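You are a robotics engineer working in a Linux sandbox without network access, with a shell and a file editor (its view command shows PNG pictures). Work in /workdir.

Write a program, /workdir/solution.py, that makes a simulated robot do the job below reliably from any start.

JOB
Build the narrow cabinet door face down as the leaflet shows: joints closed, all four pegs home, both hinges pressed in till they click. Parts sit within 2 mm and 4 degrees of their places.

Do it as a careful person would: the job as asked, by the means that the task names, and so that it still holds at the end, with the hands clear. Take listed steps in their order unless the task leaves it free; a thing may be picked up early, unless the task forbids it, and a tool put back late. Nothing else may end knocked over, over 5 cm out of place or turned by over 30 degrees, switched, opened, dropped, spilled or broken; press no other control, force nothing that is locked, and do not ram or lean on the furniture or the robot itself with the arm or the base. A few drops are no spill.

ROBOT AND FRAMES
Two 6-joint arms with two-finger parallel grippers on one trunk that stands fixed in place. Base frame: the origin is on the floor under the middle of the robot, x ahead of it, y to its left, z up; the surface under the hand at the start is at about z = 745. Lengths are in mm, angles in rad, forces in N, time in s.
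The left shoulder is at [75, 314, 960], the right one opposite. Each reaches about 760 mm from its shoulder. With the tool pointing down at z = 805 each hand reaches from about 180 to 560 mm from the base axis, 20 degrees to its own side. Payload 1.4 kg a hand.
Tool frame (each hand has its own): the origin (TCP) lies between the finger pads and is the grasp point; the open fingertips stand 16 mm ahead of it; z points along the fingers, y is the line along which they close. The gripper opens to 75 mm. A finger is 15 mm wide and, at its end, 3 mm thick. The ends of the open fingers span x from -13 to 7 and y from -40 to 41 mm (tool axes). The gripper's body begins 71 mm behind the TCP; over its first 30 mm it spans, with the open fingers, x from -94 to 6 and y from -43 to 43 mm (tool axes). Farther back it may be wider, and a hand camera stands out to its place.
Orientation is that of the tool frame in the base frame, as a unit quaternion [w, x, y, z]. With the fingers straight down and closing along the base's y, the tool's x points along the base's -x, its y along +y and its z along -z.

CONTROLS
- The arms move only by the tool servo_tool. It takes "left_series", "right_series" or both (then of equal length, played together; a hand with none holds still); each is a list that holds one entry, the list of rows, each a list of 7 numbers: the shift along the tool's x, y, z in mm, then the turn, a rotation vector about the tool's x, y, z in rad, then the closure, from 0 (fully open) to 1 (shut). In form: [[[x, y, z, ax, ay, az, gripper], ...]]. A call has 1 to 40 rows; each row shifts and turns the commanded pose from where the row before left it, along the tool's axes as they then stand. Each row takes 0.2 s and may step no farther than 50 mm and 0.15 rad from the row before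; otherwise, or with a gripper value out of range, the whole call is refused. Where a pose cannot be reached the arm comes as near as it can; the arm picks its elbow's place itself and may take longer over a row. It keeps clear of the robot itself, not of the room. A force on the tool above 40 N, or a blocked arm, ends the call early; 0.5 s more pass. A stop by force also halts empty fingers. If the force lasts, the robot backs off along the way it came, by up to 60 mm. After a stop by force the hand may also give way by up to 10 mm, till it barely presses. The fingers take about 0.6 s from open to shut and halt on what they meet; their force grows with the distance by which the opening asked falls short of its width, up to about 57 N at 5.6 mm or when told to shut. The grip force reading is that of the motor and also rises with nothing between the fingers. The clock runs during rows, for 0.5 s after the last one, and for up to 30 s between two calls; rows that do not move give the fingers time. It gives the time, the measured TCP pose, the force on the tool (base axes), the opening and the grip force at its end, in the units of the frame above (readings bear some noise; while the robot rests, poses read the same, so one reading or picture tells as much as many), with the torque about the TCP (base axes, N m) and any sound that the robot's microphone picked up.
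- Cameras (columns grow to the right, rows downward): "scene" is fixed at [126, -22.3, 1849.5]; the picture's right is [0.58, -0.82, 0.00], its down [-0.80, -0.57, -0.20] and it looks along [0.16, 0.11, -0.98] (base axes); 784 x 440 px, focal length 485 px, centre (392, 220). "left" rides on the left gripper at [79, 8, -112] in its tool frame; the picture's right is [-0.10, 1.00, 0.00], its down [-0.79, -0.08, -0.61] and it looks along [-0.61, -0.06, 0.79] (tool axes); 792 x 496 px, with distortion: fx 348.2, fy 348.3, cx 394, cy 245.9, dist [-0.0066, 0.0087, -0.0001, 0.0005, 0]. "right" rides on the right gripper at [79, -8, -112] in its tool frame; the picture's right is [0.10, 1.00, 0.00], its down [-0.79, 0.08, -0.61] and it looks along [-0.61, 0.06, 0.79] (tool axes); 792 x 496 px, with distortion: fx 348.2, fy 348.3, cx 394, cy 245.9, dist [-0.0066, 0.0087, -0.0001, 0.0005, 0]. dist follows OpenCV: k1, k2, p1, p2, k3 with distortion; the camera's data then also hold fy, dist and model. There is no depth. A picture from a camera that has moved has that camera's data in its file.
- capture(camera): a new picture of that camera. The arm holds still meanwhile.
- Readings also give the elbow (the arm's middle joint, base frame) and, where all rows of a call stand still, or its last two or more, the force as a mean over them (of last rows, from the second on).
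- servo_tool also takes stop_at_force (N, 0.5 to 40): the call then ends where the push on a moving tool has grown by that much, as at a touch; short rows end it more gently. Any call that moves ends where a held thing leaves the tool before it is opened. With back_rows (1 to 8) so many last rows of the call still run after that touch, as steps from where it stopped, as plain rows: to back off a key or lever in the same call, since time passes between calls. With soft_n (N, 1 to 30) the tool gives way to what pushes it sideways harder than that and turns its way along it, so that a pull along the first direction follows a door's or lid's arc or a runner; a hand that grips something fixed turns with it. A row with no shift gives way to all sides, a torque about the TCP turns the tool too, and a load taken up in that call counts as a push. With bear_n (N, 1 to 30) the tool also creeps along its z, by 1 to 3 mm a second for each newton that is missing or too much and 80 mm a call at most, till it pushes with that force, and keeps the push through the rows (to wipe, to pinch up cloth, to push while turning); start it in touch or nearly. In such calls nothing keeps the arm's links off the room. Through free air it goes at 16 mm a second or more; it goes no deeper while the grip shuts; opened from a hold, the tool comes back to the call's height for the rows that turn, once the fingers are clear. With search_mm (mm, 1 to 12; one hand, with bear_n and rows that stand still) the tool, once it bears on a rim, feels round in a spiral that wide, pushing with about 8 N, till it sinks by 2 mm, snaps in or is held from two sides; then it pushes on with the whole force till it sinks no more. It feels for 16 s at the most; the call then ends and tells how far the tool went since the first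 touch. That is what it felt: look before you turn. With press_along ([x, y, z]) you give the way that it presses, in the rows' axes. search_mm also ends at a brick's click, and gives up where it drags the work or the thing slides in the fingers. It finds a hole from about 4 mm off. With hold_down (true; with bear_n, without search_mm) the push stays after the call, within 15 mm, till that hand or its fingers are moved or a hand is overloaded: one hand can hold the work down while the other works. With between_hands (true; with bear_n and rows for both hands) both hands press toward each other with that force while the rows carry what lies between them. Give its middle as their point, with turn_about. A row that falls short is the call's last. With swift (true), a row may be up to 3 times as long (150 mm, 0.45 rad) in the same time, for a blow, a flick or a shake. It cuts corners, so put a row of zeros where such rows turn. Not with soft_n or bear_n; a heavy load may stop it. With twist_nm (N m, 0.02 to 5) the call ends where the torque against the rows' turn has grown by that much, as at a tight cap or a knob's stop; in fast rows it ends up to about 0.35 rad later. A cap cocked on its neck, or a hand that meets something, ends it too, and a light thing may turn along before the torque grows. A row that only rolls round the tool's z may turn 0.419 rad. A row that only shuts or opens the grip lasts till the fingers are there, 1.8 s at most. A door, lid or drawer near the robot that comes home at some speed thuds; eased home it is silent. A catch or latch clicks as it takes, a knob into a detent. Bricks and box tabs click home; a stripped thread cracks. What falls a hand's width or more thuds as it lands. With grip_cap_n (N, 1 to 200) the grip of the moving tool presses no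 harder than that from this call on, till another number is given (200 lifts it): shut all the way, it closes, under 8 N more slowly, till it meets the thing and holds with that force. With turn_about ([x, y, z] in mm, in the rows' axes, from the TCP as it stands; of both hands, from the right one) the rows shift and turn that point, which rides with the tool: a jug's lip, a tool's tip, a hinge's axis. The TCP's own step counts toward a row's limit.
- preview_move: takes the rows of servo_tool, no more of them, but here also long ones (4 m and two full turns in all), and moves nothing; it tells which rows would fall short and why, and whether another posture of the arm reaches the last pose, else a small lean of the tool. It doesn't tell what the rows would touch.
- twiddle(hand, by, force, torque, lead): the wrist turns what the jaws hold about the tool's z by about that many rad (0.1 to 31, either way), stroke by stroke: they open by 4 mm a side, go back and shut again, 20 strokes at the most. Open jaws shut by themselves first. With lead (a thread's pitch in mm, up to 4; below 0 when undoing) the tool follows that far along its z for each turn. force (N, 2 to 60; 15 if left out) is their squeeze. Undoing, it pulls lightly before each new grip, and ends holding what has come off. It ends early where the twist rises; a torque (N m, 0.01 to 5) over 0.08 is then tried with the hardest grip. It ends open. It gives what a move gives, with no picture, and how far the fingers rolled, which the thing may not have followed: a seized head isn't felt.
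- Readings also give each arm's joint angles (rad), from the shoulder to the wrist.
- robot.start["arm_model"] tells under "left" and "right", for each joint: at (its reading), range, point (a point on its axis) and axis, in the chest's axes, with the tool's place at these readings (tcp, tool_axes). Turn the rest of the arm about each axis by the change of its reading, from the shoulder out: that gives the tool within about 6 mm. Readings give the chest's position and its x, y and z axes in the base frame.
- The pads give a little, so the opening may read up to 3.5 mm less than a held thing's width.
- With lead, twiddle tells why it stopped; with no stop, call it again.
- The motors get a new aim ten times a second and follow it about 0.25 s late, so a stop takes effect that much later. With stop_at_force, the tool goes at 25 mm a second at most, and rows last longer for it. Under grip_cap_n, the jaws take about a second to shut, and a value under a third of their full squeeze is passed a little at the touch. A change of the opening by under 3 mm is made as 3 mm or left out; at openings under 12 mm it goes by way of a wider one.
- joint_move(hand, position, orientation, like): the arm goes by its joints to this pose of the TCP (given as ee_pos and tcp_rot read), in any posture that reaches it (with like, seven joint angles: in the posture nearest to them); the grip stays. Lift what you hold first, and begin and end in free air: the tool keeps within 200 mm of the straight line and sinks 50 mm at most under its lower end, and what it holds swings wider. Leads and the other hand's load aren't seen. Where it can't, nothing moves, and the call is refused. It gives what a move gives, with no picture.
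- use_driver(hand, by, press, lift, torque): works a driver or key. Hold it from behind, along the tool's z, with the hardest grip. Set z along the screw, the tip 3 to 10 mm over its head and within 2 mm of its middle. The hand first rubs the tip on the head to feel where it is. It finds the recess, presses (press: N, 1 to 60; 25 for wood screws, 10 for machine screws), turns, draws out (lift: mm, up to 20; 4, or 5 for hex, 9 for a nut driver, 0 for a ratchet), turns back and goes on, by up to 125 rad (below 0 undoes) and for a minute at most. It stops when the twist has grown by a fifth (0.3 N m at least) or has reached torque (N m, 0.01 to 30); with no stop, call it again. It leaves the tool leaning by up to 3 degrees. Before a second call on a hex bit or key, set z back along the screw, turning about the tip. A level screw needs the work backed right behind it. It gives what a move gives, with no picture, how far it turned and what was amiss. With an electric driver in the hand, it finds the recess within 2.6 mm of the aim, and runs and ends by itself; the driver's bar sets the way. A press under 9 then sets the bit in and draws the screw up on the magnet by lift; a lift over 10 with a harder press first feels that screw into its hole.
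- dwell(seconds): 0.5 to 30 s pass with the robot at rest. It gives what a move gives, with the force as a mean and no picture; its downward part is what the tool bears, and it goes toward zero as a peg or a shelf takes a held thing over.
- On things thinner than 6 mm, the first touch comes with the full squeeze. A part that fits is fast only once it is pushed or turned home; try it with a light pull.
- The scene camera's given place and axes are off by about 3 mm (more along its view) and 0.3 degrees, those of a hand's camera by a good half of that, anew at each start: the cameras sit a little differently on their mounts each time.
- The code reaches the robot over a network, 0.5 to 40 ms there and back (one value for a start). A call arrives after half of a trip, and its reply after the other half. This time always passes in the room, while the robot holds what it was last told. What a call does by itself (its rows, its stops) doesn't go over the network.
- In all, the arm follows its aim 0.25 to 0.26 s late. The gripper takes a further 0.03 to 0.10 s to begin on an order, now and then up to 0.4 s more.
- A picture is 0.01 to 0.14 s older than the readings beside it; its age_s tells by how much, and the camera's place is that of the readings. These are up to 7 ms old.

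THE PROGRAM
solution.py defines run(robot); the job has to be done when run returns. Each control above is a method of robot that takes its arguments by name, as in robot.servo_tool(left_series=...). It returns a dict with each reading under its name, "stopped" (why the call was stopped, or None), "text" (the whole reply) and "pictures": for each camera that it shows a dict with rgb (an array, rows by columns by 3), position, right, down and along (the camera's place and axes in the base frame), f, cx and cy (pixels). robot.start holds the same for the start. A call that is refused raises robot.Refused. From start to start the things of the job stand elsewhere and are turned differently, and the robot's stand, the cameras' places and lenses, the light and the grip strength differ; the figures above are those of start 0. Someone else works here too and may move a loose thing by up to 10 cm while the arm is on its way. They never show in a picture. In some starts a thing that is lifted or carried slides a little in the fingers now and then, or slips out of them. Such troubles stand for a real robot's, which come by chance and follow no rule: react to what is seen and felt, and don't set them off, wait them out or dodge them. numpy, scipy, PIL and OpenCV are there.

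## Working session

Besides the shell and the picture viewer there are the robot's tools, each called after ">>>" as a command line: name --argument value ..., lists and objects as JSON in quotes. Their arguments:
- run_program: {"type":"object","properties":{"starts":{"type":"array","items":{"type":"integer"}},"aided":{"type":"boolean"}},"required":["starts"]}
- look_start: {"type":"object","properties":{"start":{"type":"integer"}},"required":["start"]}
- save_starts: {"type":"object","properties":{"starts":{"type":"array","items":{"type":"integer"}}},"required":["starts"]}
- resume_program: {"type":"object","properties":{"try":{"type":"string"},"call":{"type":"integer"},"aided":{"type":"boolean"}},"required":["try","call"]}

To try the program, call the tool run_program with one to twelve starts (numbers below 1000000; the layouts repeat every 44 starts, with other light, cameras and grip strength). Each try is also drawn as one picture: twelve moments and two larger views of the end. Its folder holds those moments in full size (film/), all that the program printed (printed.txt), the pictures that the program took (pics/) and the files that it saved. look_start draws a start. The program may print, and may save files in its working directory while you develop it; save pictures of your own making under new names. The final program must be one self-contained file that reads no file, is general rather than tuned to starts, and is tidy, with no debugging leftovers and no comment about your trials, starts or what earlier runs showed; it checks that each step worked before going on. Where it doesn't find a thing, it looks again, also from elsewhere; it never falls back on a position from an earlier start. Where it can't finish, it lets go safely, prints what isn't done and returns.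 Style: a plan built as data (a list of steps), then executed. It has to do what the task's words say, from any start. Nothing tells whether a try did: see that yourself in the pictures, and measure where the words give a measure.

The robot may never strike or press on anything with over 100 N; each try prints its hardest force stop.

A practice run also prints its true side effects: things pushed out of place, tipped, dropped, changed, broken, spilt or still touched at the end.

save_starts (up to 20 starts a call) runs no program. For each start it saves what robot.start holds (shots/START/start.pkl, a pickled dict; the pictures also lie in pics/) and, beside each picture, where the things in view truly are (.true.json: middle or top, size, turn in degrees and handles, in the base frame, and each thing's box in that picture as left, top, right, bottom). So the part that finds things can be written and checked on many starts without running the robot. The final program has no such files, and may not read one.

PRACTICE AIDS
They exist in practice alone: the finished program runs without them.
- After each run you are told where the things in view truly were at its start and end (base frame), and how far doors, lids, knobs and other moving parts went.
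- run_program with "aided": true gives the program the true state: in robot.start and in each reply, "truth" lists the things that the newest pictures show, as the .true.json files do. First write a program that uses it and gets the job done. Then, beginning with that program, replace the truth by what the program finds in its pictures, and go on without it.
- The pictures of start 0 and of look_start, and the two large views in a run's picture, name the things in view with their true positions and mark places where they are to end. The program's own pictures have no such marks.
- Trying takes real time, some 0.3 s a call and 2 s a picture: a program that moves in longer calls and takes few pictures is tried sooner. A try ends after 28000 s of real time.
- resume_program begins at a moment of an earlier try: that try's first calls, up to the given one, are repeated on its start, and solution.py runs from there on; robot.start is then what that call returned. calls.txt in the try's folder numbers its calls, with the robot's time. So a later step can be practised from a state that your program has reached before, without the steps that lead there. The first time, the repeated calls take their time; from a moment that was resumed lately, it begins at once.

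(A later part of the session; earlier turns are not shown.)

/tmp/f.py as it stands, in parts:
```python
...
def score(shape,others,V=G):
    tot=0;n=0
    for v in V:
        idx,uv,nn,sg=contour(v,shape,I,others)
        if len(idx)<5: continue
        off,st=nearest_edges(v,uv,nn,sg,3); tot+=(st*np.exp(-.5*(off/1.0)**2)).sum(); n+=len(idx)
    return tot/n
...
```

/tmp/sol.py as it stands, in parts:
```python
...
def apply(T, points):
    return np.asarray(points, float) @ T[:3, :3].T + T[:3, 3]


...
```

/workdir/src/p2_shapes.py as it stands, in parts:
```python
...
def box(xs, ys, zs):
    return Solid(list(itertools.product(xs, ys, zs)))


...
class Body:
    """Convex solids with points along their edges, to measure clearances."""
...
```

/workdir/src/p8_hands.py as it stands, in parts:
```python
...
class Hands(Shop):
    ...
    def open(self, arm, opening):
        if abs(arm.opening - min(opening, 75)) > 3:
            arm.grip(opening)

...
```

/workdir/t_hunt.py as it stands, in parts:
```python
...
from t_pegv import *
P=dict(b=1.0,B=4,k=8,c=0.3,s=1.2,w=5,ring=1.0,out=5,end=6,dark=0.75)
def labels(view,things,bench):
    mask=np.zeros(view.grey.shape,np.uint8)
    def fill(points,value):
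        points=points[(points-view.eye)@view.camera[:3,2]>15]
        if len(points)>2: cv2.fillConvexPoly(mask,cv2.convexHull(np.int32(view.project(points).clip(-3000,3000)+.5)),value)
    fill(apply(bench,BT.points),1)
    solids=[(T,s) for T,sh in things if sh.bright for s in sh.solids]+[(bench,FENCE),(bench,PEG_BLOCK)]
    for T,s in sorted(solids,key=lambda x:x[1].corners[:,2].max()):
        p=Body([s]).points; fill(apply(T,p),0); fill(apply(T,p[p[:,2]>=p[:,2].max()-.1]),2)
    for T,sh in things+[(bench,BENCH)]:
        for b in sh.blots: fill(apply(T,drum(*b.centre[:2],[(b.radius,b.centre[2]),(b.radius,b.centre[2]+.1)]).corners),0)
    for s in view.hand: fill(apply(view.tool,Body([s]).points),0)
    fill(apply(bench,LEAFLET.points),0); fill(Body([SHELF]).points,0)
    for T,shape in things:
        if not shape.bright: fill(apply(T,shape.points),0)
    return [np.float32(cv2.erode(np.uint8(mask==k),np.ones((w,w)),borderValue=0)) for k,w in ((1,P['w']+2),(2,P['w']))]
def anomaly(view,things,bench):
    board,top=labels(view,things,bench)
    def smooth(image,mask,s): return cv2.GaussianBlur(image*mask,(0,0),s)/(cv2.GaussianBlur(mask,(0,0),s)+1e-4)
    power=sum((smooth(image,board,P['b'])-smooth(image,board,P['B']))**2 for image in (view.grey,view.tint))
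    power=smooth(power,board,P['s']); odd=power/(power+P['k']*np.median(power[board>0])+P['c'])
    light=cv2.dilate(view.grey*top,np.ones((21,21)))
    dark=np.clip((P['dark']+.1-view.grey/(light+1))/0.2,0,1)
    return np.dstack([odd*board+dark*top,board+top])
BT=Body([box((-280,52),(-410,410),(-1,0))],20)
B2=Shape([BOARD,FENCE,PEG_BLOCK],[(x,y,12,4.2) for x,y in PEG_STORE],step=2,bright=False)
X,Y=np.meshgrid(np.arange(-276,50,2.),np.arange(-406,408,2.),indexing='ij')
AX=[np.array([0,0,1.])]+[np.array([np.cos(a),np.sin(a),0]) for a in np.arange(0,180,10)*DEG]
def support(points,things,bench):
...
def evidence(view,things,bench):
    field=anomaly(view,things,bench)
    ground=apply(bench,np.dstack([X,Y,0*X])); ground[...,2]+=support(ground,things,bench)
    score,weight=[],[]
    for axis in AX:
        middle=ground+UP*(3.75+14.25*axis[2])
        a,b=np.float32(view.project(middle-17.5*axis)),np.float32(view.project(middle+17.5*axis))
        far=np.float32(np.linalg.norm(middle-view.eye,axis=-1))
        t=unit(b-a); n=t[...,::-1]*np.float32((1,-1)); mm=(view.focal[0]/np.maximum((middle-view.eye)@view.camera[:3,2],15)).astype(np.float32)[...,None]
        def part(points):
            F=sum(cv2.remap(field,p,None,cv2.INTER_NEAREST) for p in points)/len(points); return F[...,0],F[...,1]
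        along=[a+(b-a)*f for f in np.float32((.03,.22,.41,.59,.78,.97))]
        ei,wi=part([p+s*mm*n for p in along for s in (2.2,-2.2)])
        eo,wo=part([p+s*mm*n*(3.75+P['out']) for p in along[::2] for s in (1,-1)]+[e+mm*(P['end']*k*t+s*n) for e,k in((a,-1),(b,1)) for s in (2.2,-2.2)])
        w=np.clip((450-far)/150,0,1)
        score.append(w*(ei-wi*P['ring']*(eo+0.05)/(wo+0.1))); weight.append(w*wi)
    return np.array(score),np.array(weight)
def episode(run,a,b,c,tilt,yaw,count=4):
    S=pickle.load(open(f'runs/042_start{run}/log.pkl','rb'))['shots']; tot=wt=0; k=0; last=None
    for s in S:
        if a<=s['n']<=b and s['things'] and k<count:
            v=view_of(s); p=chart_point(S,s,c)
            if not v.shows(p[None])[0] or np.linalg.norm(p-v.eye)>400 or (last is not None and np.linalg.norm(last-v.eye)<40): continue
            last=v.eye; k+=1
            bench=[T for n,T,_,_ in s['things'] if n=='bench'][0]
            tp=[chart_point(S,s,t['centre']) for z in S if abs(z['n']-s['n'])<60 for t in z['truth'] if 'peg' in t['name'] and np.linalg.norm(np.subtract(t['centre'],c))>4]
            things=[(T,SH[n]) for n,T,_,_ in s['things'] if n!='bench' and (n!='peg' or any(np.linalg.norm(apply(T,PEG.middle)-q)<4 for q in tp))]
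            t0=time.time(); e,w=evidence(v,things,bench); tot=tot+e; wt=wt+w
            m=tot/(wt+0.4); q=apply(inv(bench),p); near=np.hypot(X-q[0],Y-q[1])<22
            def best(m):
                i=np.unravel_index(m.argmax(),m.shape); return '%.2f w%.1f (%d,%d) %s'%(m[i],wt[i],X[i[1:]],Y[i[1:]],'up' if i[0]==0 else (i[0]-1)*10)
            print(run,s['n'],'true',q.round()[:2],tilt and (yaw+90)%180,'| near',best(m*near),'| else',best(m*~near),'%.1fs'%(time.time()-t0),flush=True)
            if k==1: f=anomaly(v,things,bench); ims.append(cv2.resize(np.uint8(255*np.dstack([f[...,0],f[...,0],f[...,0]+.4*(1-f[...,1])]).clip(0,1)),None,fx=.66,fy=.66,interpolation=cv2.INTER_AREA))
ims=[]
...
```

```bash
cd /workdir; cat t_pegs.py; cat off.py; cat old/cfg_drop.py; time python3 t_hunt.py
```

```text
"""the episodes with a stray peg: run, first and last shot, true middle in the base frame"""
from off import *
from show import view_of,SH
def strays(S,a,b):
    out={}
    for s in S:
        if a<=s['n']<=b:
            for t in s['truth'] or []:
                if 'peg' in t['name'] and not (abs(t['centre'][2]-775)<1 and t['tilt']<3): out.setdefault((tuple(int(c) for c in t['centre']),int(t['tilt']),int(t['yaw'])),[]).append(s['n'])
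    return out
if __name__=='__main__':
  for run in ('112','123','39','23','2','18','37'):
    S=pickle.load(open(f'runs/042_start{run}/log.pkl','rb'))['shots']
    B=[t for t in S[0]['truth'] if 'layout' in t['name'] or 'bored' in t['name']][0]
    first={k for k in strays(S,0,60)}
    print(run,[(k,v[0],v[-1],len(v)) for k,v in strays(S,300,3000).items() if len(v)>=4 and not any(np.linalg.norm(np.subtract(k[0],f[0]))<3 for f in first)])
from devrun import *
import devrun
class Dummy:
    start={}; Refused=Exception
def ck(path): return begin(Dummy(),'/workdir/runs/'+path+'.ckpt')[0]
def at_call(run,ck_,n):
    """state of a run at a picture, roughly: chart from the checkpoint, places from the shot"""
    J=ck(run+'/'+ck_); L=pickle.load(open(f'/workdir/runs/{run}/log.pkl','rb'))
    s=max((s for s in L['shots'] if s['n']<=n and s['things']),key=lambda s:s['n']); r=[r for k,_,r in L['log'] if k<=s['n']][-1]
    for a in J.arms: a.reply=r; a.q=read_joints(r,a.hand); a.aim=a.q+a.leads(a.q)[0]; a.load=None
    left=[t for t in J.things+[J.bench] if t.known]
    for name,T,sc,h in s['things']:
        t=next((t for t in left if t.name==name),None)
        if t is None: continue
        left.remove(t); t.T=T
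        if h: a=J.arms[s['arm']=='left']; a.load=t; a.hold=inv(s['tool'])@T; a.width=a.opening
    return J,s
CKPT=None; STEPS=range(12)
import numpy as np, devrun
def setup(J):
    """practice only: lets go of things in mid carry, to exercise the recovery"""
    tap=J.robot; tap.limit=2200
    rng=np.random.default_rng(int(abs(tap.start['right_ee_pos'][0]*1000+tap.start['left_ee_pos'][1]*10))+SEED); done={}
    cross=type(J).cross; armed=[None]
    def cross_(self,arm,*a,**k):
        t=arm.load
        armed[0]=arm if t and not t.joined and done.get(t,0)<2 and sum(done.values())<7 and rng.random()<P[t.name] else None
        try: return cross(self,arm,*a,**k)
        finally: armed[0]=None
    type(J).cross=cross_
    real=tap.r
    class R:
        start=real.start; Refused=real.Refused
        def __getattr__(s,n): return getattr(real,n)
        def servo_tool(s,**k):
            arm=armed[0]; key=arm and arm.hand+'_series'
            if not arm or key not in k or len(k[key][0])<7: return real.servo_tool(**k)
            armed[0]=None; done[arm.load]=done.get(arm.load,0)+1
            rows=k[key][0]; i=int(rng.integers(1,len(rows)-3)); c=max(0,1-(arm.opening+8)/75)
            note('DROP',arm.load.name,i,len(rows))
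            real.servo_tool(**{key:[rows[:i]+[r[:6]+[c] for r in rows[i:i+3]]+[[0.]*6+[c]]*2]})
            r=dict(real.servo_tool(**{key:[[[0.]*6+[1.]]*4]})); r['stopped']='injected: the held thing left the tool'; return r
    tap.r=R()
SEED=1
P={'rail':.3,'panel':.35,'plain stile':.35,'bored stile':.3,'hinge':.35,'peg':.2}
112 510 true [-73. 238.] 0 | near 0.28 w0.6 (-68,248) 60 | else 0.39 w0.8 (-46,92) 0 0.4s
112 521 true [-73. 239.] 0 | near 0.38 w1.3 (-74,240) up | else 0.40 w1.0 (-66,276) 90 0.5s
112 523 true [-73. 239.] 0 | near 0.44 w1.9 (-72,244) up | else 0.39 w0.8 (-46,92) 0 0.5s
112 527 true [-73. 239.] 0 | near 0.44 w2.5 (-72,244) up | else 0.43 w2.0 (-66,76) 80 0.4s
123 832 true [ -90. -182.] 0 | near 0.34 w1.0 (-84,-182) up | else 0.32 w0.5 (-124,-126) 90 0.5s
123 834 true [ -90. -182.] 0 | near 0.40 w2.0 (-86,-180) up | else 0.40 w0.9 (-276,-216) 100 0.4s
123 836 true [ -90. -182.] 0 | near 0.34 w3.0 (-86,-180) up | else 0.41 w1.4 (-124,-108) 90 0.4s
123 300 true [ 36. 263.] 18 | near 0.39 w0.6 (46,278) 120 | else 0.51 w0.6 (10,256) 100 0.4s
123 302 true [ 36. 263.] 18 | near 0.38 w0.9 (32,264) 130 | else 0.44 w0.7 (-154,244) 10 0.4s
123 354 true [ 36. 263.] 18 | near 0.39 w1.6 (36,266) 20 | else 0.42 w1.0 (-204,306) 10 0.5s
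123 363 true [ 36. 263.] 18 | near 0.45 w2.2 (36,266) 10 | else 0.42 w0.9 (-46,94) 0 0.5s
39 718 true [-144.  118.] 14 | near 0.37 w0.4 (-126,114) 140 | else 0.47 w0.7 (-72,92) up 0.5s
39 720 true [-144.  118.] 14 | near 0.41 w1.2 (-130,116) 150 | else 0.59 w1.2 (-44,92) 0 0.7s
39 724 true [-144.  118.] 14 | near 0.44 w1.5 (-126,114) 140 | else 0.54 w1.5 (-44,92) 0 0.4s
39 738 true [-144.  118.] 14 | near 0.41 w1.7 (-126,114) 140 | else 0.54 w1.5 (-44,92) 0 0.5s
23 401 true [-48. 250.] 89 | near 0.59 w0.8 (-50,258) 90 | else 0.51 w1.0 (-46,94) 0 0.5s
23 403 true [-48. 250.] 89 | near 0.69 w1.3 (-52,256) 90 | else 0.55 w1.8 (-64,76) 90 0.5s
23 405 true [-48. 250.] 89 | near 0.67 w1.9 (-52,256) 90 | else 0.55 w1.8 (-64,76) 90 0.4s
23 407 true [-48. 250.] 89 | near 0.70 w2.3 (-52,248) 100 | else 0.53 w0.7 (38,128) 80 0.4s
23 592 true [-11. 170.] 0 | near 0.39 w1.0 (-6,172) up | else 0.58 w1.0 (-66,96) up 0.5s
23 594 true [-11. 170.] 0 | near 0.41 w1.7 (-6,172) up | else 0.67 w1.3 (38,136) 100 0.5s
23 596 true [-11. 170.] 0 | near 0.40 w2.7 (-8,172) up | else 0.68 w1.7 (38,136) 100 0.4s
23 598 true [-11. 170.] 0 | near 0.40 w3.0 (-8,172) up | else 0.68 w1.7 (38,136) 100 0.4s
2 459 true [-37. 234.] 1 | near 0.58 w0.8 (-28,232) 0 | else 0.54 w0.8 (-46,92) 0 0.4s
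2 461 true [-38. 234.] 1 | near 0.66 w1.8 (-26,234) 0 | else 0.58 w1.7 (-64,74) 90 0.4s
2 463 true [-38. 234.] 1 | near 0.70 w2.7 (-26,234) 0 | else 0.58 w1.7 (-64,74) 90 0.4s
2 465 true [-38. 234.] 1 | near 0.73 w3.6 (-24,234) 0 | else 0.58 w1.7 (-64,74) 90 0.4s
37 588 true [-161.   53.] 34 | near 0.40 w1.0 (-162,58) 30 | else 0.24 w0.8 (-138,62) 170 0.5s
37 592 true [-161.   53.] 34 | near 0.40 w2.0 (-162,58) 30 | else 0.39 w0.7 (-46,92) 0 0.4s
37 596 true [-161.   53.] 34 | near 0.47 w3.0 (-162,58) 30 | else 0.42 w1.1 (-46,94) 10 0.4s
18 398 true [ 33. 152.] 0 | near 0.32 w0.2 (36,134) 100 | else 0.42 w0.4 (-48,90) 0 0.4s
18 404 true [ 33. 152.] 0 | near 0.50 w0.6 (30,148) 110 | else 0.58 w1.4 (-66,76) 90 0.4s
37 615 true [-45. 180.] 0 | near 0.37 w0.9 (-34,184) 20 | else 0.46 w0.4 (-52,98) 20 0.5s
37 617 true [-45. 180.] 0 | near 0.34 w2.0 (-40,182) up | else 0.41 w0.3 (38,132) 100 0.4s
37 619 true [-45. 180.] 0 | near 0.35 w3.0 (-42,182) up | else 0.46 w0.8 (-70,78) 70 0.4s
37 624 true [-45. 180.] 0 | near 0.32 w3.8 (-42,184) up | else 0.46 w0.8 (-70,78) 70 0.4s
real	0m21.928s
user	0m20.029s
sys	0m1.044s
```

View /workdir/v/a.png

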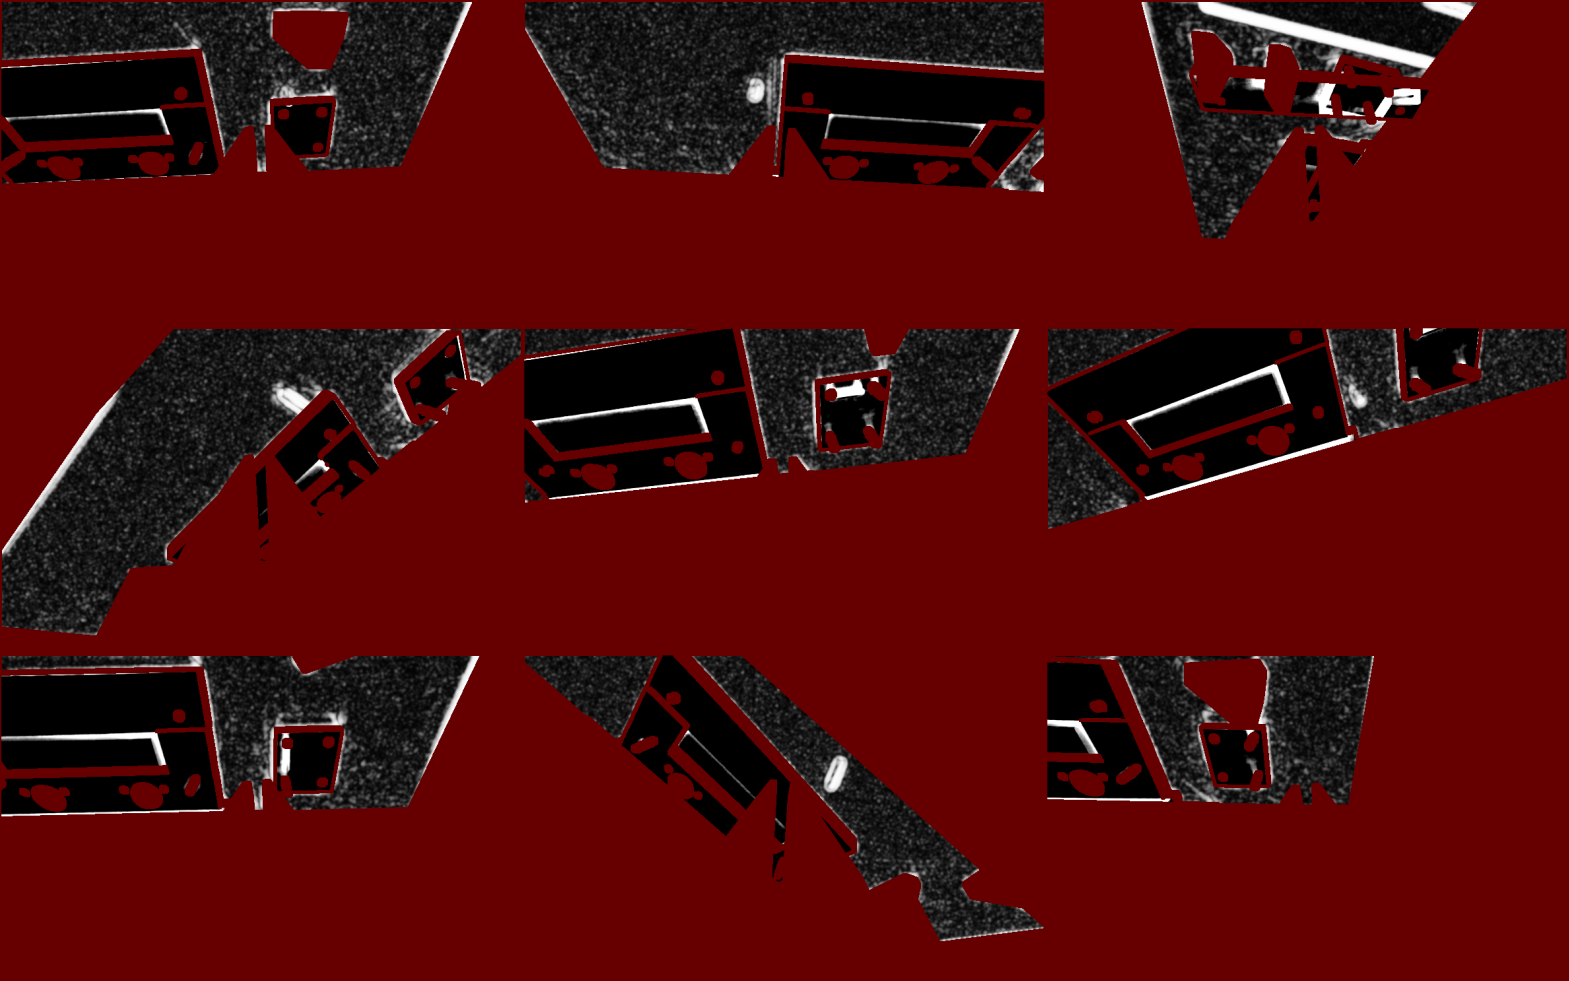

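```bash
cd /workdir; python3 t_pegv.py
```

```text
(no output)
```

View /workdir/v/a.png

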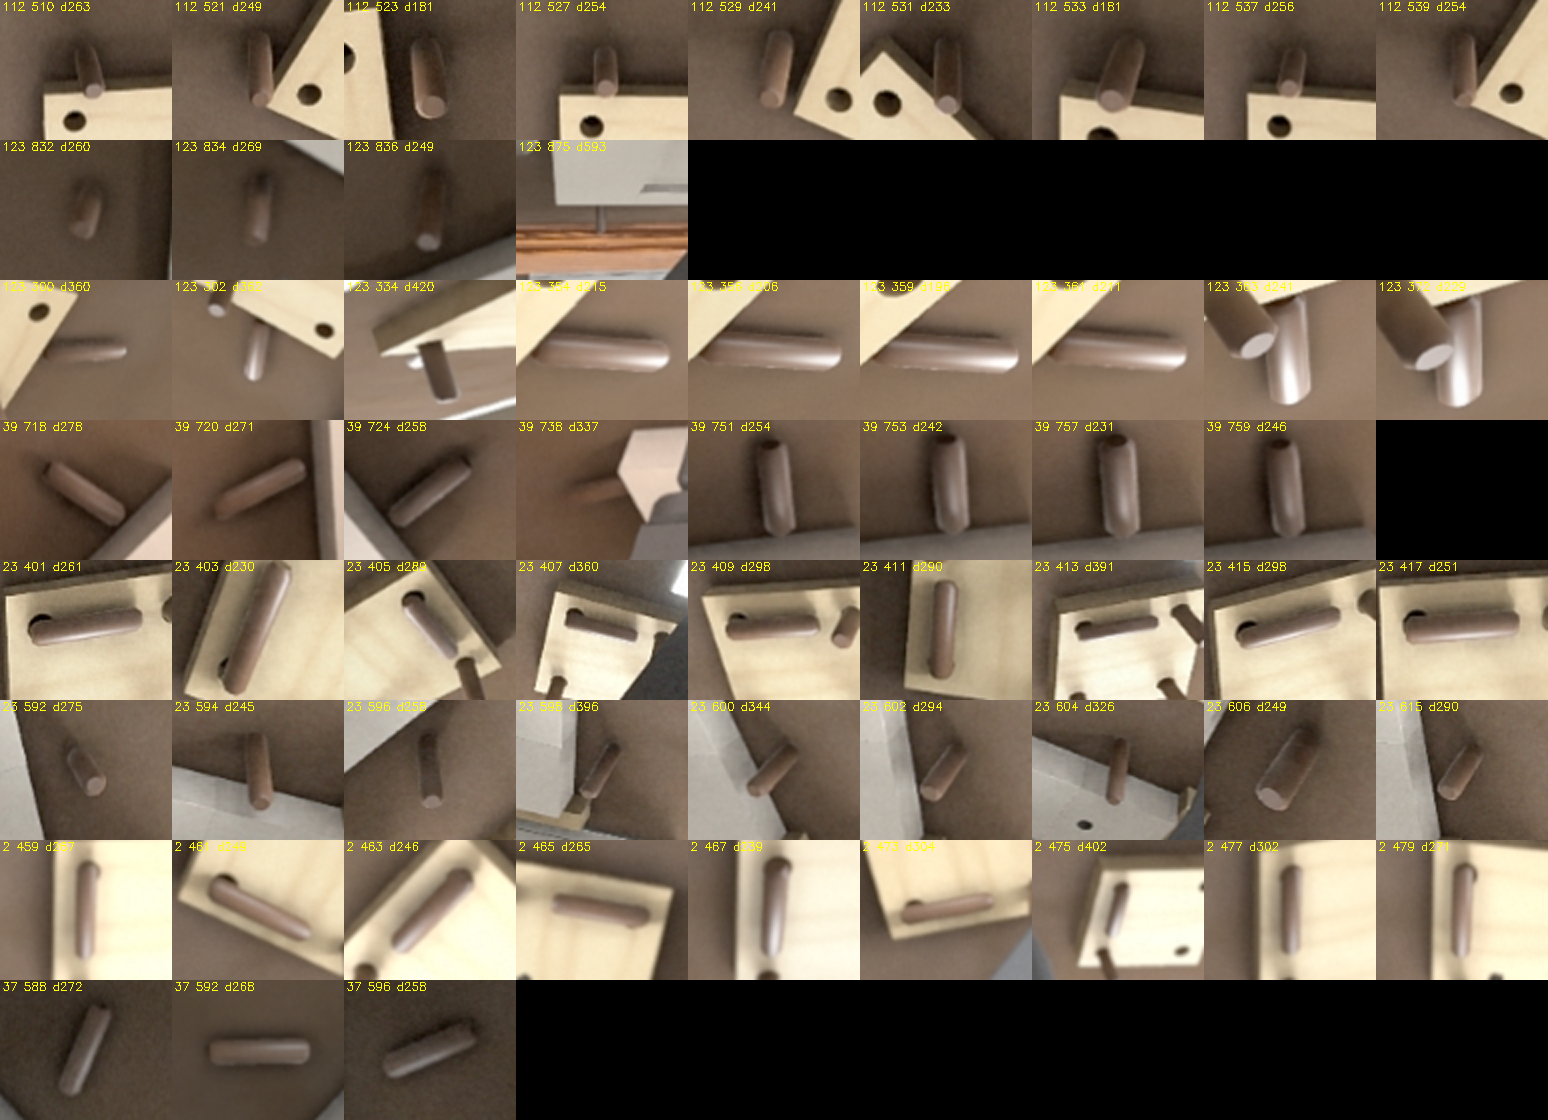

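```bash
cd /workdir; cp t_hunt.py old/t_hunt2.py; python3 - <<'EOF'
s=open('t_hunt.py').read()
a=s.index('def anomaly'); b=s.index('BT=')
s=s[:a]+'''def anomaly(view,things,bench):
    board,top=labels(view,things,bench)
    def smooth(image,mask,s): return cv2.GaussianBlur(image*mask,(0,0),s)/(cv2.GaussianBlur(mask,(0,0),s)+1e-6)
    def tensor(image):
        gx,gy=cv2.Sobel(image,cv2.CV_32F,1,0)/8,cv2.Sobel(image,cv2.CV_32F,0,1)/8
        return np.dstack([gx*gx+gy*gy,gx*gx-gy*gy,2*gx*gy])
    J=cv2.GaussianBlur(sum(tensor(smooth(im,board,P['b'])-smooth(im,board,P['B'])) for im in (view.grey,view.tint))*board[...,None],(0,0),P['s'])
    J/=(J[...,:1]+P['k']*np.median(J[...,0][board>0])+P['c'])
    K=cv2.GaussianBlur(tensor(np.log(smooth(view.grey,top,1)+10))*top[...,None],(0,0),P['s'])
    K/=K[...,:1]+P['dark']**2
    return np.dstack([J*board[...,None]+K*top[...,None],board+top])
'''+s[b:]
a=s.index("        def part(points)"); b=s.index("    return np.array(score)")
s=s[:a]+'''        c2,s2=n[...,0]**2-n[...,1]**2,2*n[...,0]*n[...,1]
        def part(points):
            F=sum(cv2.remap(field,p,None,cv2.INTER_NEAREST) for p in points)/len(points); return F[...,1]*c2+F[...,2]*s2,F[...,3],F[...,0]
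        along=[a+(b-a)*f for f in np.float32((.05,.23,.41,.59,.77,.95))]
        (e1,w1,_),(e2,w2,_)=[part([p+s*mm*n for p in along]) for s in (P['r'],-P['r'])]
        wi=(w1+w2)/2; ei=(e1+e2)/2-P['asym']*abs(e1-e2)/2
        ends=[part([e+mm*(d*k*t+s*n) for s in (3.3,-3.3) for d in (P['end'],P['end']+4)]) for e,k in((a,-1),(b,1))]
        eo=np.maximum(*[(e+P['un'])/(w+0.1) for e,w,_ in ends]).clip(0)
        caps=part([a-mm*t*P['cap'],b+mm*t*P['cap']])
        w=np.clip((450-far)/150,0,1)
        score.append(w*(ei-wi*P['ring']*eo+P['wc']*(caps[2]-caps[0])/2)); weight.append(w*wi)
'''+s[b:]
s=s.replace("P=dict(b=1.0,B=4,k=8,c=0.3,s=1.2,w=5,ring=1.0,out=5,end=6,dark=0.75)","P=dict(b=0.8,B=4,k=4,c=0.05,s=1.0,w=5,ring=1.0,end=4,dark=0.06,r=3.3,asym=0.3,un=0.01,cap=0.5,wc=0.3,v=1)")
s=s.replace("f[...,0]+.4*(1-f[...,1])","f[...,0]+.4*(1-f[...,3])")
s=s.replace("    for s in view.hand: fill(apply(view.tool,Body([s]).points),0)","    fill(apply(view.tool,Body(view.hand[:2]).points),0); fill(apply(view.tool,Body(view.hand[2:]).points),0)")
s=s.replace("BT=Body([box((-280,52),(-410,410),(-1,0))],20)","BT=Body([box((-275,52),(-405,405),(-1,0))],20)")
s=s.replace("            print(run,s['n']","            if P['v'] or k==1: print(run,s['n']")
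open('t_hunt.py','w').write(s)
EOF
python3 t_hunt.py
```

```text
112 510 true [-73. 238.] 0 | near 0.41 w0.6 (-74,238) up | else 0.31 w0.3 (-64,272) 100 0.7s
112 521 true [-73. 239.] 0 | near 0.50 w0.9 (-72,242) up | else 0.42 w0.0 (-134,270) 20 0.5s
112 523 true [-73. 239.] 0 | near 0.56 w1.9 (-72,242) up | else 0.42 w0.0 (-134,270) 20 0.5s
112 527 true [-73. 239.] 0 | near 0.59 w2.9 (-74,238) up | else 0.42 w0.0 (-134,270) 20 0.5s
123 832 true [ -90. -182.] 0 | near 0.49 w1.0 (-86,-178) up | else 0.21 w0.9 (-52,-98) 170 0.5s
123 834 true [ -90. -182.] 0 | near 0.61 w2.0 (-90,-178) up | else 0.24 w0.7 (-124,-144) up 0.5s
123 836 true [ -90. -182.] 0 | near 0.49 w3.0 (-90,-178) up | else 0.24 w1.0 (-274,-138) 70 0.7s
123 300 true [ 36. 263.] 18 | near 0.48 w0.6 (24,272) 20 | else 0.45 w0.9 (-202,304) 160 0.5s
123 302 true [ 36. 263.] 18 | near 0.37 w1.1 (24,272) 20 | else 0.55 w0.1 (-138,270) 140 0.6s
123 354 true [ 36. 263.] 18 | near 0.38 w1.6 (40,264) 20 | else 0.55 w0.1 (-138,270) 140 0.5s
123 363 true [ 36. 263.] 18 | near 0.45 w2.0 (42,266) 20 | else 0.55 w0.1 (-138,270) 140 0.5s
39 718 true [-144.  118.] 14 | near 0.58 w0.8 (-140,118) 20 | else 0.42 w0.5 (-60,94) up 0.5s
39 720 true [-144.  118.] 14 | near 0.71 w1.9 (-142,118) 20 | else 0.37 w1.2 (-44,94) 0 0.5s
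39 724 true [-144.  118.] 14 | near 0.70 w2.8 (-142,118) 20 | else 0.35 w1.5 (-44,94) 0 0.5s
39 738 true [-144.  118.] 14 | near 0.67 w3.1 (-142,118) 20 | else 0.35 w1.5 (-44,94) 0 0.5s
23 401 true [-48. 250.] 89 | near 0.51 w0.7 (-52,246) 90 | else 0.32 w1.0 (-48,96) 0 0.5s
23 403 true [-48. 250.] 89 | near 0.63 w1.3 (-52,248) 90 | else 0.30 w0.0 (12,70) 160 0.5s
23 405 true [-48. 250.] 89 | near 0.62 w1.8 (-52,248) 90 | else 0.32 w0.1 (-154,270) 100 0.5s
23 407 true [-48. 250.] 89 | near 0.66 w2.2 (-52,248) 90 | else 0.39 w0.0 (-144,286) 0 0.5s
23 592 true [-11. 170.] 0 | near 0.27 w1.0 (-10,172) up | else 0.41 w1.0 (-44,96) 0 0.5s
23 594 true [-11. 170.] 0 | near 0.31 w1.7 (-10,172) up | else 0.37 w0.2 (-52,248) 100 0.5s
23 596 true [-11. 170.] 0 | near 0.40 w2.7 (-10,172) up | else 0.44 w0.0 (10,64) 0 0.5s
23 598 true [-11. 170.] 0 | near 0.42 w3.0 (-10,172) up | else 0.44 w0.0 (10,64) 0 0.5s
2 459 true [-37. 234.] 1 | near 0.38 w0.7 (-38,234) 170 | else 0.29 w1.0 (-48,94) 0 0.5s
2 461 true [-38. 234.] 1 | near 0.38 w1.3 (-38,234) 170 | else 0.43 w0.1 (-134,252) 130 0.5s
2 463 true [-38. 234.] 1 | near 0.45 w2.1 (-38,234) 170 | else 0.41 w0.0 (-136,250) 120 0.5s
2 465 true [-38. 234.] 1 | near 0.47 w2.8 (-38,234) 170 | else 0.40 w0.2 (-124,254) 90 0.5s
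37 588 true [-161.   53.] 34 | near 0.71 w1.0 (-160,52) 30 | else 0.22 w0.0 (-120,62) 10 0.5s
37 592 true [-161.   53.] 34 | near 0.88 w2.0 (-160,52) 30 | else 0.32 w0.0 (-54,234) 110 0.5s
37 596 true [-161.   53.] 34 | near 0.88 w3.0 (-160,52) 30 | else 0.28 w1.2 (-48,94) 10 0.5s
18 398 true [ 33. 152.] 0 | near 0.17 w0.3 (30,134) 110 | else 0.36 w0.0 (-66,272) 100 0.5s
18 404 true [ 33. 152.] 0 | near 0.35 w0.5 (36,136) 100 | else 0.35 w0.0 (-114,238) 80 0.5s
37 615 true [-45. 180.] 0 | near 0.63 w1.0 (-48,180) up | else 0.44 w0.0 (-164,58) up 0.5s
37 617 true [-45. 180.] 0 | near 0.62 w2.0 (-44,180) up | else 0.44 w0.0 (-164,58) up 0.5s
37 619 true [-45. 180.] 0 | near 0.65 w3.0 (-44,182) up | else 0.44 w0.0 (-164,58) up 0.5s
37 624 true [-45. 180.] 0 | near 0.61 w4.0 (-46,178) up | else 0.50 w0.0 (-138,252) 70 0.5s
```

```bash
cd /workdir; python3 - <<'EOF'
s=open('t_hunt.py').read()
s=s.replace("+P['wc']*(caps[2]-caps[0])/2)","+wi*P['wc']*(caps[2]-caps[0])/2)")
s=s.replace("            if P['v'] or k==1: print(run,s['n']","            if P['v'] or k in(1,3): print(run,s['n']")
open('t_hunt.py','w').write(s)
EOF
python3 t_hunt.py v=0; echo; python3 t_hunt.py v=0 wc=0; echo;  python3 t_hunt.py v=0 dark=0.1 k=6
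```

```text
112 510 true [-73. 238.] 0 | near 0.41 w0.6 (-74,240) up | else 0.22 w0.9 (-52,98) 10 0.5s
112 523 true [-73. 239.] 0 | near 0.53 w2.3 (-74,240) up | else 0.22 w0.9 (-52,98) 10 0.5s
123 832 true [ -90. -182.] 0 | near 0.49 w1.0 (-86,-178) up | else 0.20 w0.9 (-52,-98) 170 0.5s
123 836 true [ -90. -182.] 0 | near 0.49 w3.0 (-90,-178) up | else 0.24 w1.0 (-274,-138) 70 0.5s
123 300 true [ 36. 263.] 18 | near 0.45 w0.6 (24,272) 20 | else 0.44 w0.9 (-202,304) 160 0.5s
123 354 true [ 36. 263.] 18 | near 0.36 w2.1 (28,266) 20 | else 0.44 w0.9 (-202,304) 160 0.5s
39 718 true [-144.  118.] 14 | near 0.57 w0.8 (-140,118) 20 | else 0.34 w0.5 (-60,94) up 0.5s
39 724 true [-144.  118.] 14 | near 0.69 w2.8 (-142,118) 20 | else 0.33 w1.5 (-44,94) 0 0.5s
23 401 true [-48. 250.] 89 | near 0.50 w0.7 (-52,246) 90 | else 0.32 w1.0 (-48,96) 0 0.5s
23 405 true [-48. 250.] 89 | near 0.59 w1.8 (-52,248) 90 | else 0.24 w1.8 (-68,78) 70 0.5s
23 592 true [-11. 170.] 0 | near 0.27 w1.0 (-10,172) up | else 0.41 w1.0 (-44,96) 0 0.5s
23 596 true [-11. 170.] 0 | near 0.40 w2.7 (-10,172) up | else 0.32 w1.2 (-52,252) 80 0.5s
2 459 true [-37. 234.] 1 | near 0.37 w0.7 (-38,234) 170 | else 0.29 w1.0 (-48,94) 0 0.5s
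2 463 true [-38. 234.] 1 | near 0.43 w2.1 (-38,234) 170 | else 0.24 w1.2 (-6,152) 170 0.5s
37 588 true [-161.   53.] 34 | near 0.71 w1.0 (-160,52) 30 | else 0.12 w0.9 (-136,64) 60 0.5s
37 596 true [-161.   53.] 34 | near 0.88 w3.0 (-160,52) 30 | else 0.23 w1.2 (-48,94) 10 0.5s
18 398 true [ 33. 152.] 0 | near 0.17 w0.3 (30,134) 110 | else 0.20 w0.8 (-54,298) 20 0.5s
37 615 true [-45. 180.] 0 | near 0.63 w1.0 (-48,180) up | else 0.34 w0.5 (-160,46) 30 0.5s
37 619 true [-45. 180.] 0 | near 0.65 w3.0 (-44,182) up | else 0.34 w0.5 (-160,46) 30 0.5s

112 510 true [-73. 238.] 0 | near 0.41 w0.6 (-74,240) up | else 0.19 w0.5 (-150,250) 90 0.5s
112 523 true [-73. 239.] 0 | near 0.51 w2.3 (-74,240) up | else 0.19 w0.8 (-44,92) 0 0.5s
123 832 true [ -90. -182.] 0 | near 0.43 w1.0 (-88,-176) up | else 0.19 w0.9 (-102,-158) 10 0.5s
123 836 true [ -90. -182.] 0 | near 0.37 w3.0 (-90,-178) up | else 0.22 w1.0 (-274,-138) 70 0.5s
123 300 true [ 36. 263.] 18 | near 0.33 w0.6 (24,272) 20 | else 0.43 w0.6 (26,374) 0 0.5s
123 354 true [ 36. 263.] 18 | near 0.36 w1.7 (36,268) 20 | else 0.41 w0.7 (26,374) 0 0.5s
39 718 true [-144.  118.] 14 | near 0.54 w0.8 (-136,120) 10 | else 0.31 w0.4 (-54,94) up 0.5s
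39 724 true [-144.  118.] 14 | near 0.64 w2.6 (-140,122) 10 | else 0.31 w1.5 (-44,94) 0 0.5s
23 401 true [-48. 250.] 89 | near 0.48 w0.7 (-52,246) 90 | else 0.26 w1.0 (-46,96) 0 0.5s
23 405 true [-48. 250.] 89 | near 0.52 w1.8 (-52,248) 90 | else 0.23 w0.9 (36,124) 80 0.5s
23 592 true [-11. 170.] 0 | near 0.19 w1.0 (-8,166) up | else 0.40 w1.0 (-44,96) 0 0.5s
23 596 true [-11. 170.] 0 | near 0.28 w2.7 (-10,172) up | else 0.32 w1.2 (-52,252) 80 0.5s
2 459 true [-37. 234.] 1 | near 0.34 w0.7 (-38,236) 0 | else 0.23 w0.8 (-16,216) 20 0.5s
2 463 true [-38. 234.] 1 | near 0.40 w2.1 (-38,234) 170 | else 0.23 w1.2 (-6,152) 170 0.5s
37 588 true [-161.   53.] 34 | near 0.56 w1.0 (-160,52) 30 | else 0.11 w0.9 (-136,64) 60 0.5s
37 596 true [-161.   53.] 34 | near 0.68 w3.0 (-160,52) 30 | else 0.19 w1.0 (-40,94) 0 0.5s
18 398 true [ 33. 152.] 0 | near 0.17 w0.3 (30,134) 110 | else 0.19 w0.7 (-70,294) 10 0.5s
37 615 true [-45. 180.] 0 | near 0.48 w1.0 (-48,180) up | else 0.30 w0.5 (-158,48) 30 0.5s
37 619 true [-45. 180.] 0 | near 0.48 w3.0 (-44,182) up | else 0.30 w0.5 (-158,48) 30 0.5s

112 510 true [-73. 238.] 0 | near 0.39 w0.6 (-74,240) up | else 0.17 w0.3 (-64,272) 100 0.5s
112 523 true [-73. 239.] 0 | near 0.50 w2.3 (-74,240) up | else 0.14 w2.0 (-46,216) 170 0.5s
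123 832 true [ -90. -182.] 0 | near 0.47 w1.0 (-86,-178) up | else 0.17 w1.0 (-102,-160) 170 0.5s
123 836 true [ -90. -182.] 0 | near 0.47 w3.0 (-90,-178) up | else 0.21 w1.0 (-274,-136) 70 0.5s
123 300 true [ 36. 263.] 18 | near 0.32 w0.6 (24,272) 20 | else 0.43 w0.6 (26,374) 0 0.5s
123 354 true [ 36. 263.] 18 | near 0.35 w1.6 (40,264) 20 | else 0.43 w0.9 (-202,304) 160 0.5s
39 718 true [-144.  118.] 14 | near 0.55 w0.8 (-140,118) 20 | else 0.23 w0.5 (-60,94) up 0.5s
39 724 true [-144.  118.] 14 | near 0.67 w2.8 (-142,118) 20 | else 0.22 w0.6 (-218,252) 150 0.5s
23 401 true [-48. 250.] 89 | near 0.36 w0.7 (-52,246) 90 | else 0.20 w1.0 (-50,100) 10 0.6s
23 405 true [-48. 250.] 89 | near 0.42 w1.8 (-52,248) 90 | else 0.17 w0.5 (30,70) 70 0.5s
23 592 true [-11. 170.] 0 | near 0.24 w1.0 (-10,172) up | else 0.24 w1.0 (-44,96) 0 0.5s
23 596 true [-11. 170.] 0 | near 0.37 w2.7 (-10,172) up | else 0.20 w1.2 (-52,246) 100 0.5s
2 459 true [-37. 234.] 1 | near 0.25 w0.7 (-38,234) 170 | else 0.21 w0.8 (-16,216) 20 0.5s
2 463 true [-38. 234.] 1 | near 0.28 w2.1 (-38,234) 170 | else 0.21 w1.2 (-6,152) 170 0.5s
37 588 true [-161.   53.] 34 | near 0.67 w1.0 (-160,52) 30 | else 0.10 w0.9 (-136,64) 60 0.6s
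37 596 true [-161.   53.] 34 | near 0.85 w3.0 (-160,52) 30 | else 0.16 w1.0 (-276,140) up 0.5s
18 398 true [ 33. 152.] 0 | near 0.12 w0.2 (36,134) 100 | else 0.18 w0.5 (-82,294) up 0.5s
37 615 true [-45. 180.] 0 | near 0.62 w1.0 (-48,180) up | else 0.31 w0.5 (-160,46) 30 0.5s
37 619 true [-45. 180.] 0 | near 0.64 w3.0 (-44,180) up | else 0.31 w0.5 (-160,46) 30 0.5s
```

```bash
cd /workdir; cat src/p4*.py; cat build.py; cat devrun.py; cat ed.py
```

```text
from p3_vision import *
# ---------------------------------------------------------------- where the arms and the things truly are

OFFSETS, WANDER, PLAY, FLEX, SAG, BASE, FLANGE = (slice(6 * k, 6 * k + 6) for k in range(7))
ARM_SIGMA = np.r_[0.02, 0.04, 0.04, 0.05, 0.04, 0.04,
                  0.0007, 0.001, 0.001, 0.0015, 0.0015, 0.0015,
                  [0.003] * 6,
                  0.04, 0.01, 0.02, 0.015, 0.03, 0.03,
                  0.01, 0.02, 0.02, 0.02, 0.01, 0.005,
                  5, 5, 7, 0.015, 0.015, 0.003,
                  2.5, 2.5, 2.5, 0.015, 0.015, 0.02]
AT_EASE = np.zeros((2, 6))
FIT_NOISE = variances(0.12, 0.12, 0.2, 0.002, 0.002, 0.001)


class Chart:
    """A Kalman filter over the errors of both arms and the places of the things that their cameras see."""

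    def __init__(self, start):
        self.mount = {hand: sight_mount(start, hand) for hand in SIDE}
        self.errors = {hand: np.zeros(len(ARM_SIGMA)) for hand in SIDE}
        for errors in self.errors.values():
            errors[PLAY], errors[FLEX] = (-0.003, -0.001, -0.001, -0.001, -0.002, -0.001), (-0.14, -0.026, -0.06, -0.04, -0.11, -0.04)
        self.slots = {hand: np.arange(len(ARM_SIGMA)) + k * len(ARM_SIGMA) for k, hand in enumerate(SIDE)}
        self.P = np.diag(np.tile(ARM_SIGMA, 2) ** 2)
        self.things = []

    def ends(self, hand):
        """The corrections at the arm's foot and at its tool."""
        x, shoulder = self.errors[hand], at(60, 300 * SIDE[hand], 960)
        return nudge(shoulder, x[BASE]) @ inv(shoulder), nudge(np.eye(4), x[FLANGE])

    def frames(self, hand, q, effort=AT_EASE):
        """The true tool and joints, and the joints' loads, at the readings q; effort is each joint's last way and its strain."""
        x, load = self.errors[hand], loads(hand, q)
        true = q + x[OFFSETS] + x[WANDER] + x[PLAY] * effort[0] + x[FLEX] * effort[1] + x[SAG] * load
        foot, flange = self.ends(hand)
        return foot @ forward(hand, true) @ flange, true, load

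    def tool(self, hand, q, effort=AT_EASE):
        return self.frames(hand, q, effort)[0]

    def rough_joints(self, hand, T):
        """The readings, but for the sag, at which the tool truly is at T, which may be a stack of poses."""
        foot, flange = self.ends(hand)
        return inverse(hand, inv(foot) @ T @ inv(flange)) - self.errors[hand][OFFSETS] - self.errors[hand][WANDER]

    def joints(self, hand, T):
        """The joint readings at which the tool truly is at T, or None."""
        q = rough = self.rough_joints(hand, T)
        if np.isnan(q).any():
            return None
        for _ in range(2):
            q = rough - self.errors[hand][SAG] * loads(hand, q)
        return q

    def sensitivity(self, hand, q, effort, point):
        """How a point that rides with the camera moves with each error of the arm."""
        tool, true, load = self.frames(hand, q, effort)
        J = jacobian(hand, true, (point - tool[:3, 3]) @ forward(hand, true)[:3, :3])

        def rigid(origin, R):
            return np.hstack([np.vstack([R, np.zeros((3, 3))]), levers([origin] * 3, R.T, point)])

        return np.hstack([J, J, J * effort[0], J * effort[1], J * load, rigid(links(hand, q)[0], np.eye(3)),
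                          rigid(tool, tool[:3, :3])])

    def travelled(self, hand, distance):
        """The part of the error that belongs to a posture fades as the arm leaves it."""
        kept, index = np.exp(-distance / 0.8 - min(0.12, 20 * distance)), self.slots[hand][WANDER]
        self.errors[hand][WANDER] *= kept
        self.P[index] *= kept
        self.P[:, index] *= kept
        self.P[index, index] += (1 - kept ** 2) * ARM_SIGMA[WANDER] ** 2

    def doubt(self, hand):
        index = self.slots[hand][WANDER]
        self.P[index, index] += (2 * ARM_SIGMA[WANDER]) ** 2

    def put(self, thing, T, spread):
        """Forgets what was known of the thing's place."""
        if thing not in self.things:
            self.things.append(thing)
            self.slots[thing] = len(self.P) + np.arange(6)
            self.P = np.pad(self.P, (0, 6))
        index = self.slots[thing]
        thing.T = T
        self.P[index] = self.P[:, index] = 0
        self.P[np.ix_(index, index)] = spread

    def tie(self, thing, other, spread, offset=np.eye(4)):
        """Puts the thing at an offset from the other one, as uncertain as that and by spread more."""
        self.put(thing, other.T @ offset, spread)
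        copy = np.eye(len(self.P))
        copy[np.ix_(self.slots[thing], self.slots[other])] = carried(other.T, thing.T)
        self.P = copy @ self.P @ copy.T

    def loosen(self, thing, spread):
        self.P[np.ix_(self.slots[thing], self.slots[thing])] += spread

    def jolt(self, things, spread):
        """Allows for the things having moved as one, about the first of them."""
        G = np.zeros((len(self.P), 6))
        for thing in things:
            G[self.slots[thing]] = carried(things[0].T, thing.T)
        self.P += G @ spread @ G.T

    def relation(self, view, thing):
        J = np.zeros((6, len(self.P)))
        J[:, self.slots[view.arm]] = -self.sensitivity(view.arm, view.q, view.effort, thing.T[:3, 3])
        J[:, self.slots[thing]] = np.eye(6)
        return J

    def spread(self, view, thing):
        """The covariance of the thing's place as seen from this view's camera."""
        J = self.relation(view, thing)
        return J @ self.P @ J.T + FIT_NOISE

    def aim(self, view):
        view.tool = self.tool(view.arm, view.q, view.effort)
        view.camera = view.tool @ self.mount[view.arm]

    def surprise(self, view, thing, fit):
        """How many standard deviations the fit lies from what was expected."""
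        S = self.spread(view, thing)
        shift = S @ np.linalg.solve(fit.info @ S + np.eye(6), fit.info @ gap(thing.T, fit.T) + fit.pull)
        return np.sqrt(shift @ np.linalg.solve(S, shift))

    def update(self, view, thing, fit):
        seen, done = inv(view.camera) @ fit.T, np.zeros(len(self.P))
        for _ in range(3):
            J = self.relation(view, thing)
            gain = self.P @ J.T @ np.linalg.inv(fit.info @ (J @ self.P @ J.T + FIT_NOISE) + np.eye(6))
            step = gain @ (fit.info @ (gap(thing.T, view.camera @ seen) + J @ done) + fit.pull) - done
            done += step
            for hand in SIDE:
                self.errors[hand] += step[self.slots[hand]]
            for other in self.things:
                other.T = nudge(other.T, step[self.slots[other]])
            self.aim(view)
        self.P -= gain @ fit.info @ J @ self.P
        self.P = (self.P + self.P.T) / 2
import glob,re,sys
out=[]
for f in sorted(glob.glob('/workdir/src/p[1-9]_*.py')):
    s=open(f).read()
    s=re.sub(r'^from p\d_\w+ import \*\n','\n\n',s)
    out.append(s.rstrip('\n')+'\n')
s=''.join(out)
s=re.sub(r'    def report\(self\):\n.*\n\n','',s)
s=re.sub(r'^ *(note|tell|trace|self\.report)\(.*\n','',s,flags=re.M)
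s=re.sub(r'^ *if step not in self.passed: note.*\n','',s,flags=re.M)
assert not re.search(r'\b(note|tell|trace|checkpoint|report)\(',s.replace('np.trace(',''))
compile(s,'solution.py','exec')
open(sys.argv[1] if sys.argv[1:] else '/workdir/solution.py','w').write(s)
print(len(s.splitlines()),'lines')
"""dev harness: logs calls and views, saves checkpoints"""
import sys,pickle,time,os,traceback,copyreg,io
sys.path.insert(0,'/workdir/src')
import numpy as np
np.set_printoptions(precision=2,suppress=True,linewidth=200)
import p9_job as M
from p9_job import *
from dev import truth_pose
class Tap:
    limit=1500
    def __init__(self,robot):
        self.r=robot; self.start=robot.start; self.Refused=robot.Refused; self.n=0; self.truth=robot.start.get('truth'); self.log=[]; self.pic=None; self.all={}; self.time=0
    def __getattr__(self,name):
        if name.startswith('__'): raise AttributeError(name)
        f=getattr(self.r,name)
        def call(**k):
            if self.n>=self.limit: raise SystemExit('call limit')
            r=f(**k); self.n+=1
            if name=='capture':
                self.truth=r.get('truth'); self.pic=r['pictures'][k['camera']]
            else:
                self.time=r.get('time',self.time); self.log.append((self.n,name,{a:b for a,b in r.items() if a not in('pictures','truth')}))
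            return r
        return call
SHARED={k:v for k,v in vars(M).items() if isinstance(v,Body)}
class P(pickle.Pickler):
    def persistent_id(s,o):
        if isinstance(o,Tap): return 'tap'
        if isinstance(o,Body):
            for k,v in SHARED.items():
                if v is o: return k
class U(pickle.Unpickler):
    def persistent_load(s,k): return s.tap if k=='tap' else SHARED[k]
STATE={}
def hook(J,tap):
    shots=STATE.setdefault('shots',[]); STATE['J']=J; STATE['tap']=tap
    pic,look=type(J).picture,type(J).look
    def picture(self,arm):
        v=pic(self,arm); p=dict(tap.pic); p['rgb']=cv2.imencode('.png',p['rgb'])[1]
        v.shot=dict(n=tap.n,pic=p,truth=tap.truth,arm=v.arm,q=v.q,effort=v.effort,opening=arm.opening,camera=v.camera,tool=v.tool,things=[],wanted=[]); shots.append(v.shot); return v
    def look_(self,arm,*w):
        before={t:t.T for t in self.things}
        v=look(self,arm,*w); self.chart.aim(v)
        v.shot.update(camera=v.camera,tool=v.tool,wanted=[self.things.index(t) for t in w],things=[(t.name,(v.tool@arm.hold if t is arm.load else t.T),v.seen[t].score if t in v.seen else None,t is arm.load) for t in self.things+[self.bench] if t.known]); return v
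    type(J).picture=picture; type(J).look=look_
def save(name):
    J,tap=STATE['J'],STATE['tap']; views=J.views; J.views=[]
    with open(name+'.ckpt','wb') as f: P(f).dump((J,tap.n))
    J.views=views; note('ckpt',name,'call',tap.n)
def begin(robot,ckpt=None):
    tap=Tap(robot)
    if ckpt:
        u=U(open(ckpt,'rb')); u.tap=tap; J,tap.n=u.load()
        fresh=door_parts()
        for a in J.arms:
            if not hasattr(a,'learnt'): a.unsure=LEAD_SPREAD.copy(); a.learnt=np.zeros((6,2))
        if not hasattr(J,'frame_y'): J.frame_y,J.panel_range=None,np.array([-2.,2.])
        for a,b in zip(J.things+[J.bench],fresh+[J.bench]):
            a.grips,a.rests,a.least,a.weight,a.falls=b.grips,list(b.rests),b.least,b.weight,getattr(b,'falls',[])
            for k in ('tumbled','sure','facing'): setattr(a,k,getattr(a,k,False))
        if not hasattr(J,'stands'): J.stands=collections.deque(AROUND)
    else: J=Job(tap)
    hook(J,tap); return J,tap
def end():
    tap=STATE['tap']
    pickle.dump(dict(shots=STATE['shots'],start=dict(tap.start),log=tap.log,trace=TRACE),open('log.pkl','wb'))
    open('notes.txt','w').write('\n'.join(NOTES)+'\n')
NOTES=[]
def note(*a):
    if 'tap' not in STATE: return
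    NOTES.append('[%d] '%STATE['tap'].n+' '.join(('%.2f'%x if isinstance(x,float) else str(x)) for x in a))
    if not isinstance(STATE['tap'].r.start,dict) or STATE['tap'].r.start: open('notes.txt','a').write(NOTES[-1]+'\n')
import builtins; builtins.note=note
TRACE=[]
def trace(arm,way,before,free):
    if 'tap' in STATE: TRACE.append(dict(n=STATE['tap'].n,hand=arm.hand,way=way,before=before,free=free,aim=arm.aim.copy(),strain=arm.strain.copy(),q=arm.q.copy(),bias=arm.leads(arm.q)[0],friction=arm.leads(arm.q)[1],in_step=arm.in_step,force=arm.force,load=arm.load.name if arm.load else None))
builtins.trace=trace
def truths():
    out={}
    for s in STATE['shots']:
        for t in s['truth'] or []: out[(t['name'],tuple(t['centre']))]=t
    return list(out.values())
def cheat(J):
    T=truths(); A=J.bored.T@inv([truth_pose(t) for t in T if 'bored' in t['name']][0])
    for key,ths in (('plain',[J.plain]),('panel',[J.panel]),('rail',J.rails),('hinge',J.hinges)):
        for th,t in zip(ths,[t for t in T if key in t['name']]):
            J.chart.put(th,A@truth_pose(t),variances(2,2,2,.05,.05,.03) if key=='hinge' else variances(2,2,.1,.001,.001,.02)); th.known=True
def survey(J):
    J.spot=lambda *a: None; J.survey(); del J.spot; cheat(J)
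def tell(*keys):
    tap=STATE['tap']; note('TRUTH',*['%s %s y%d t%d;'%(t['name'].split()[-2][:5]+t['name'].split()[-1][:3],[int(c) for c in t['centre']],t['yaw']+90,t['tilt']) for t in tap.truth or [] if any(k in t['name'] for k in keys)])
builtins.tell=tell
builtins.checkpoint=lambda step: save('s%d'%(PLAN.index(step)))
def sub(f,a,b,n=1):
    f='/workdir/'+f if not f.startswith('/') else f
    s=open(f).read(); assert a in s,(f,a[:60]); open(f,'w').write(s.replace(a,b,n))
def between(f,a,b,new):
    f='/workdir/'+f if not f.startswith('/') else f
    s=open(f).read(); i=s.index(a); j=s.index(b,i+1) if b else len(s); open(f,'w').write(s[:i]+new+s[j:])
```

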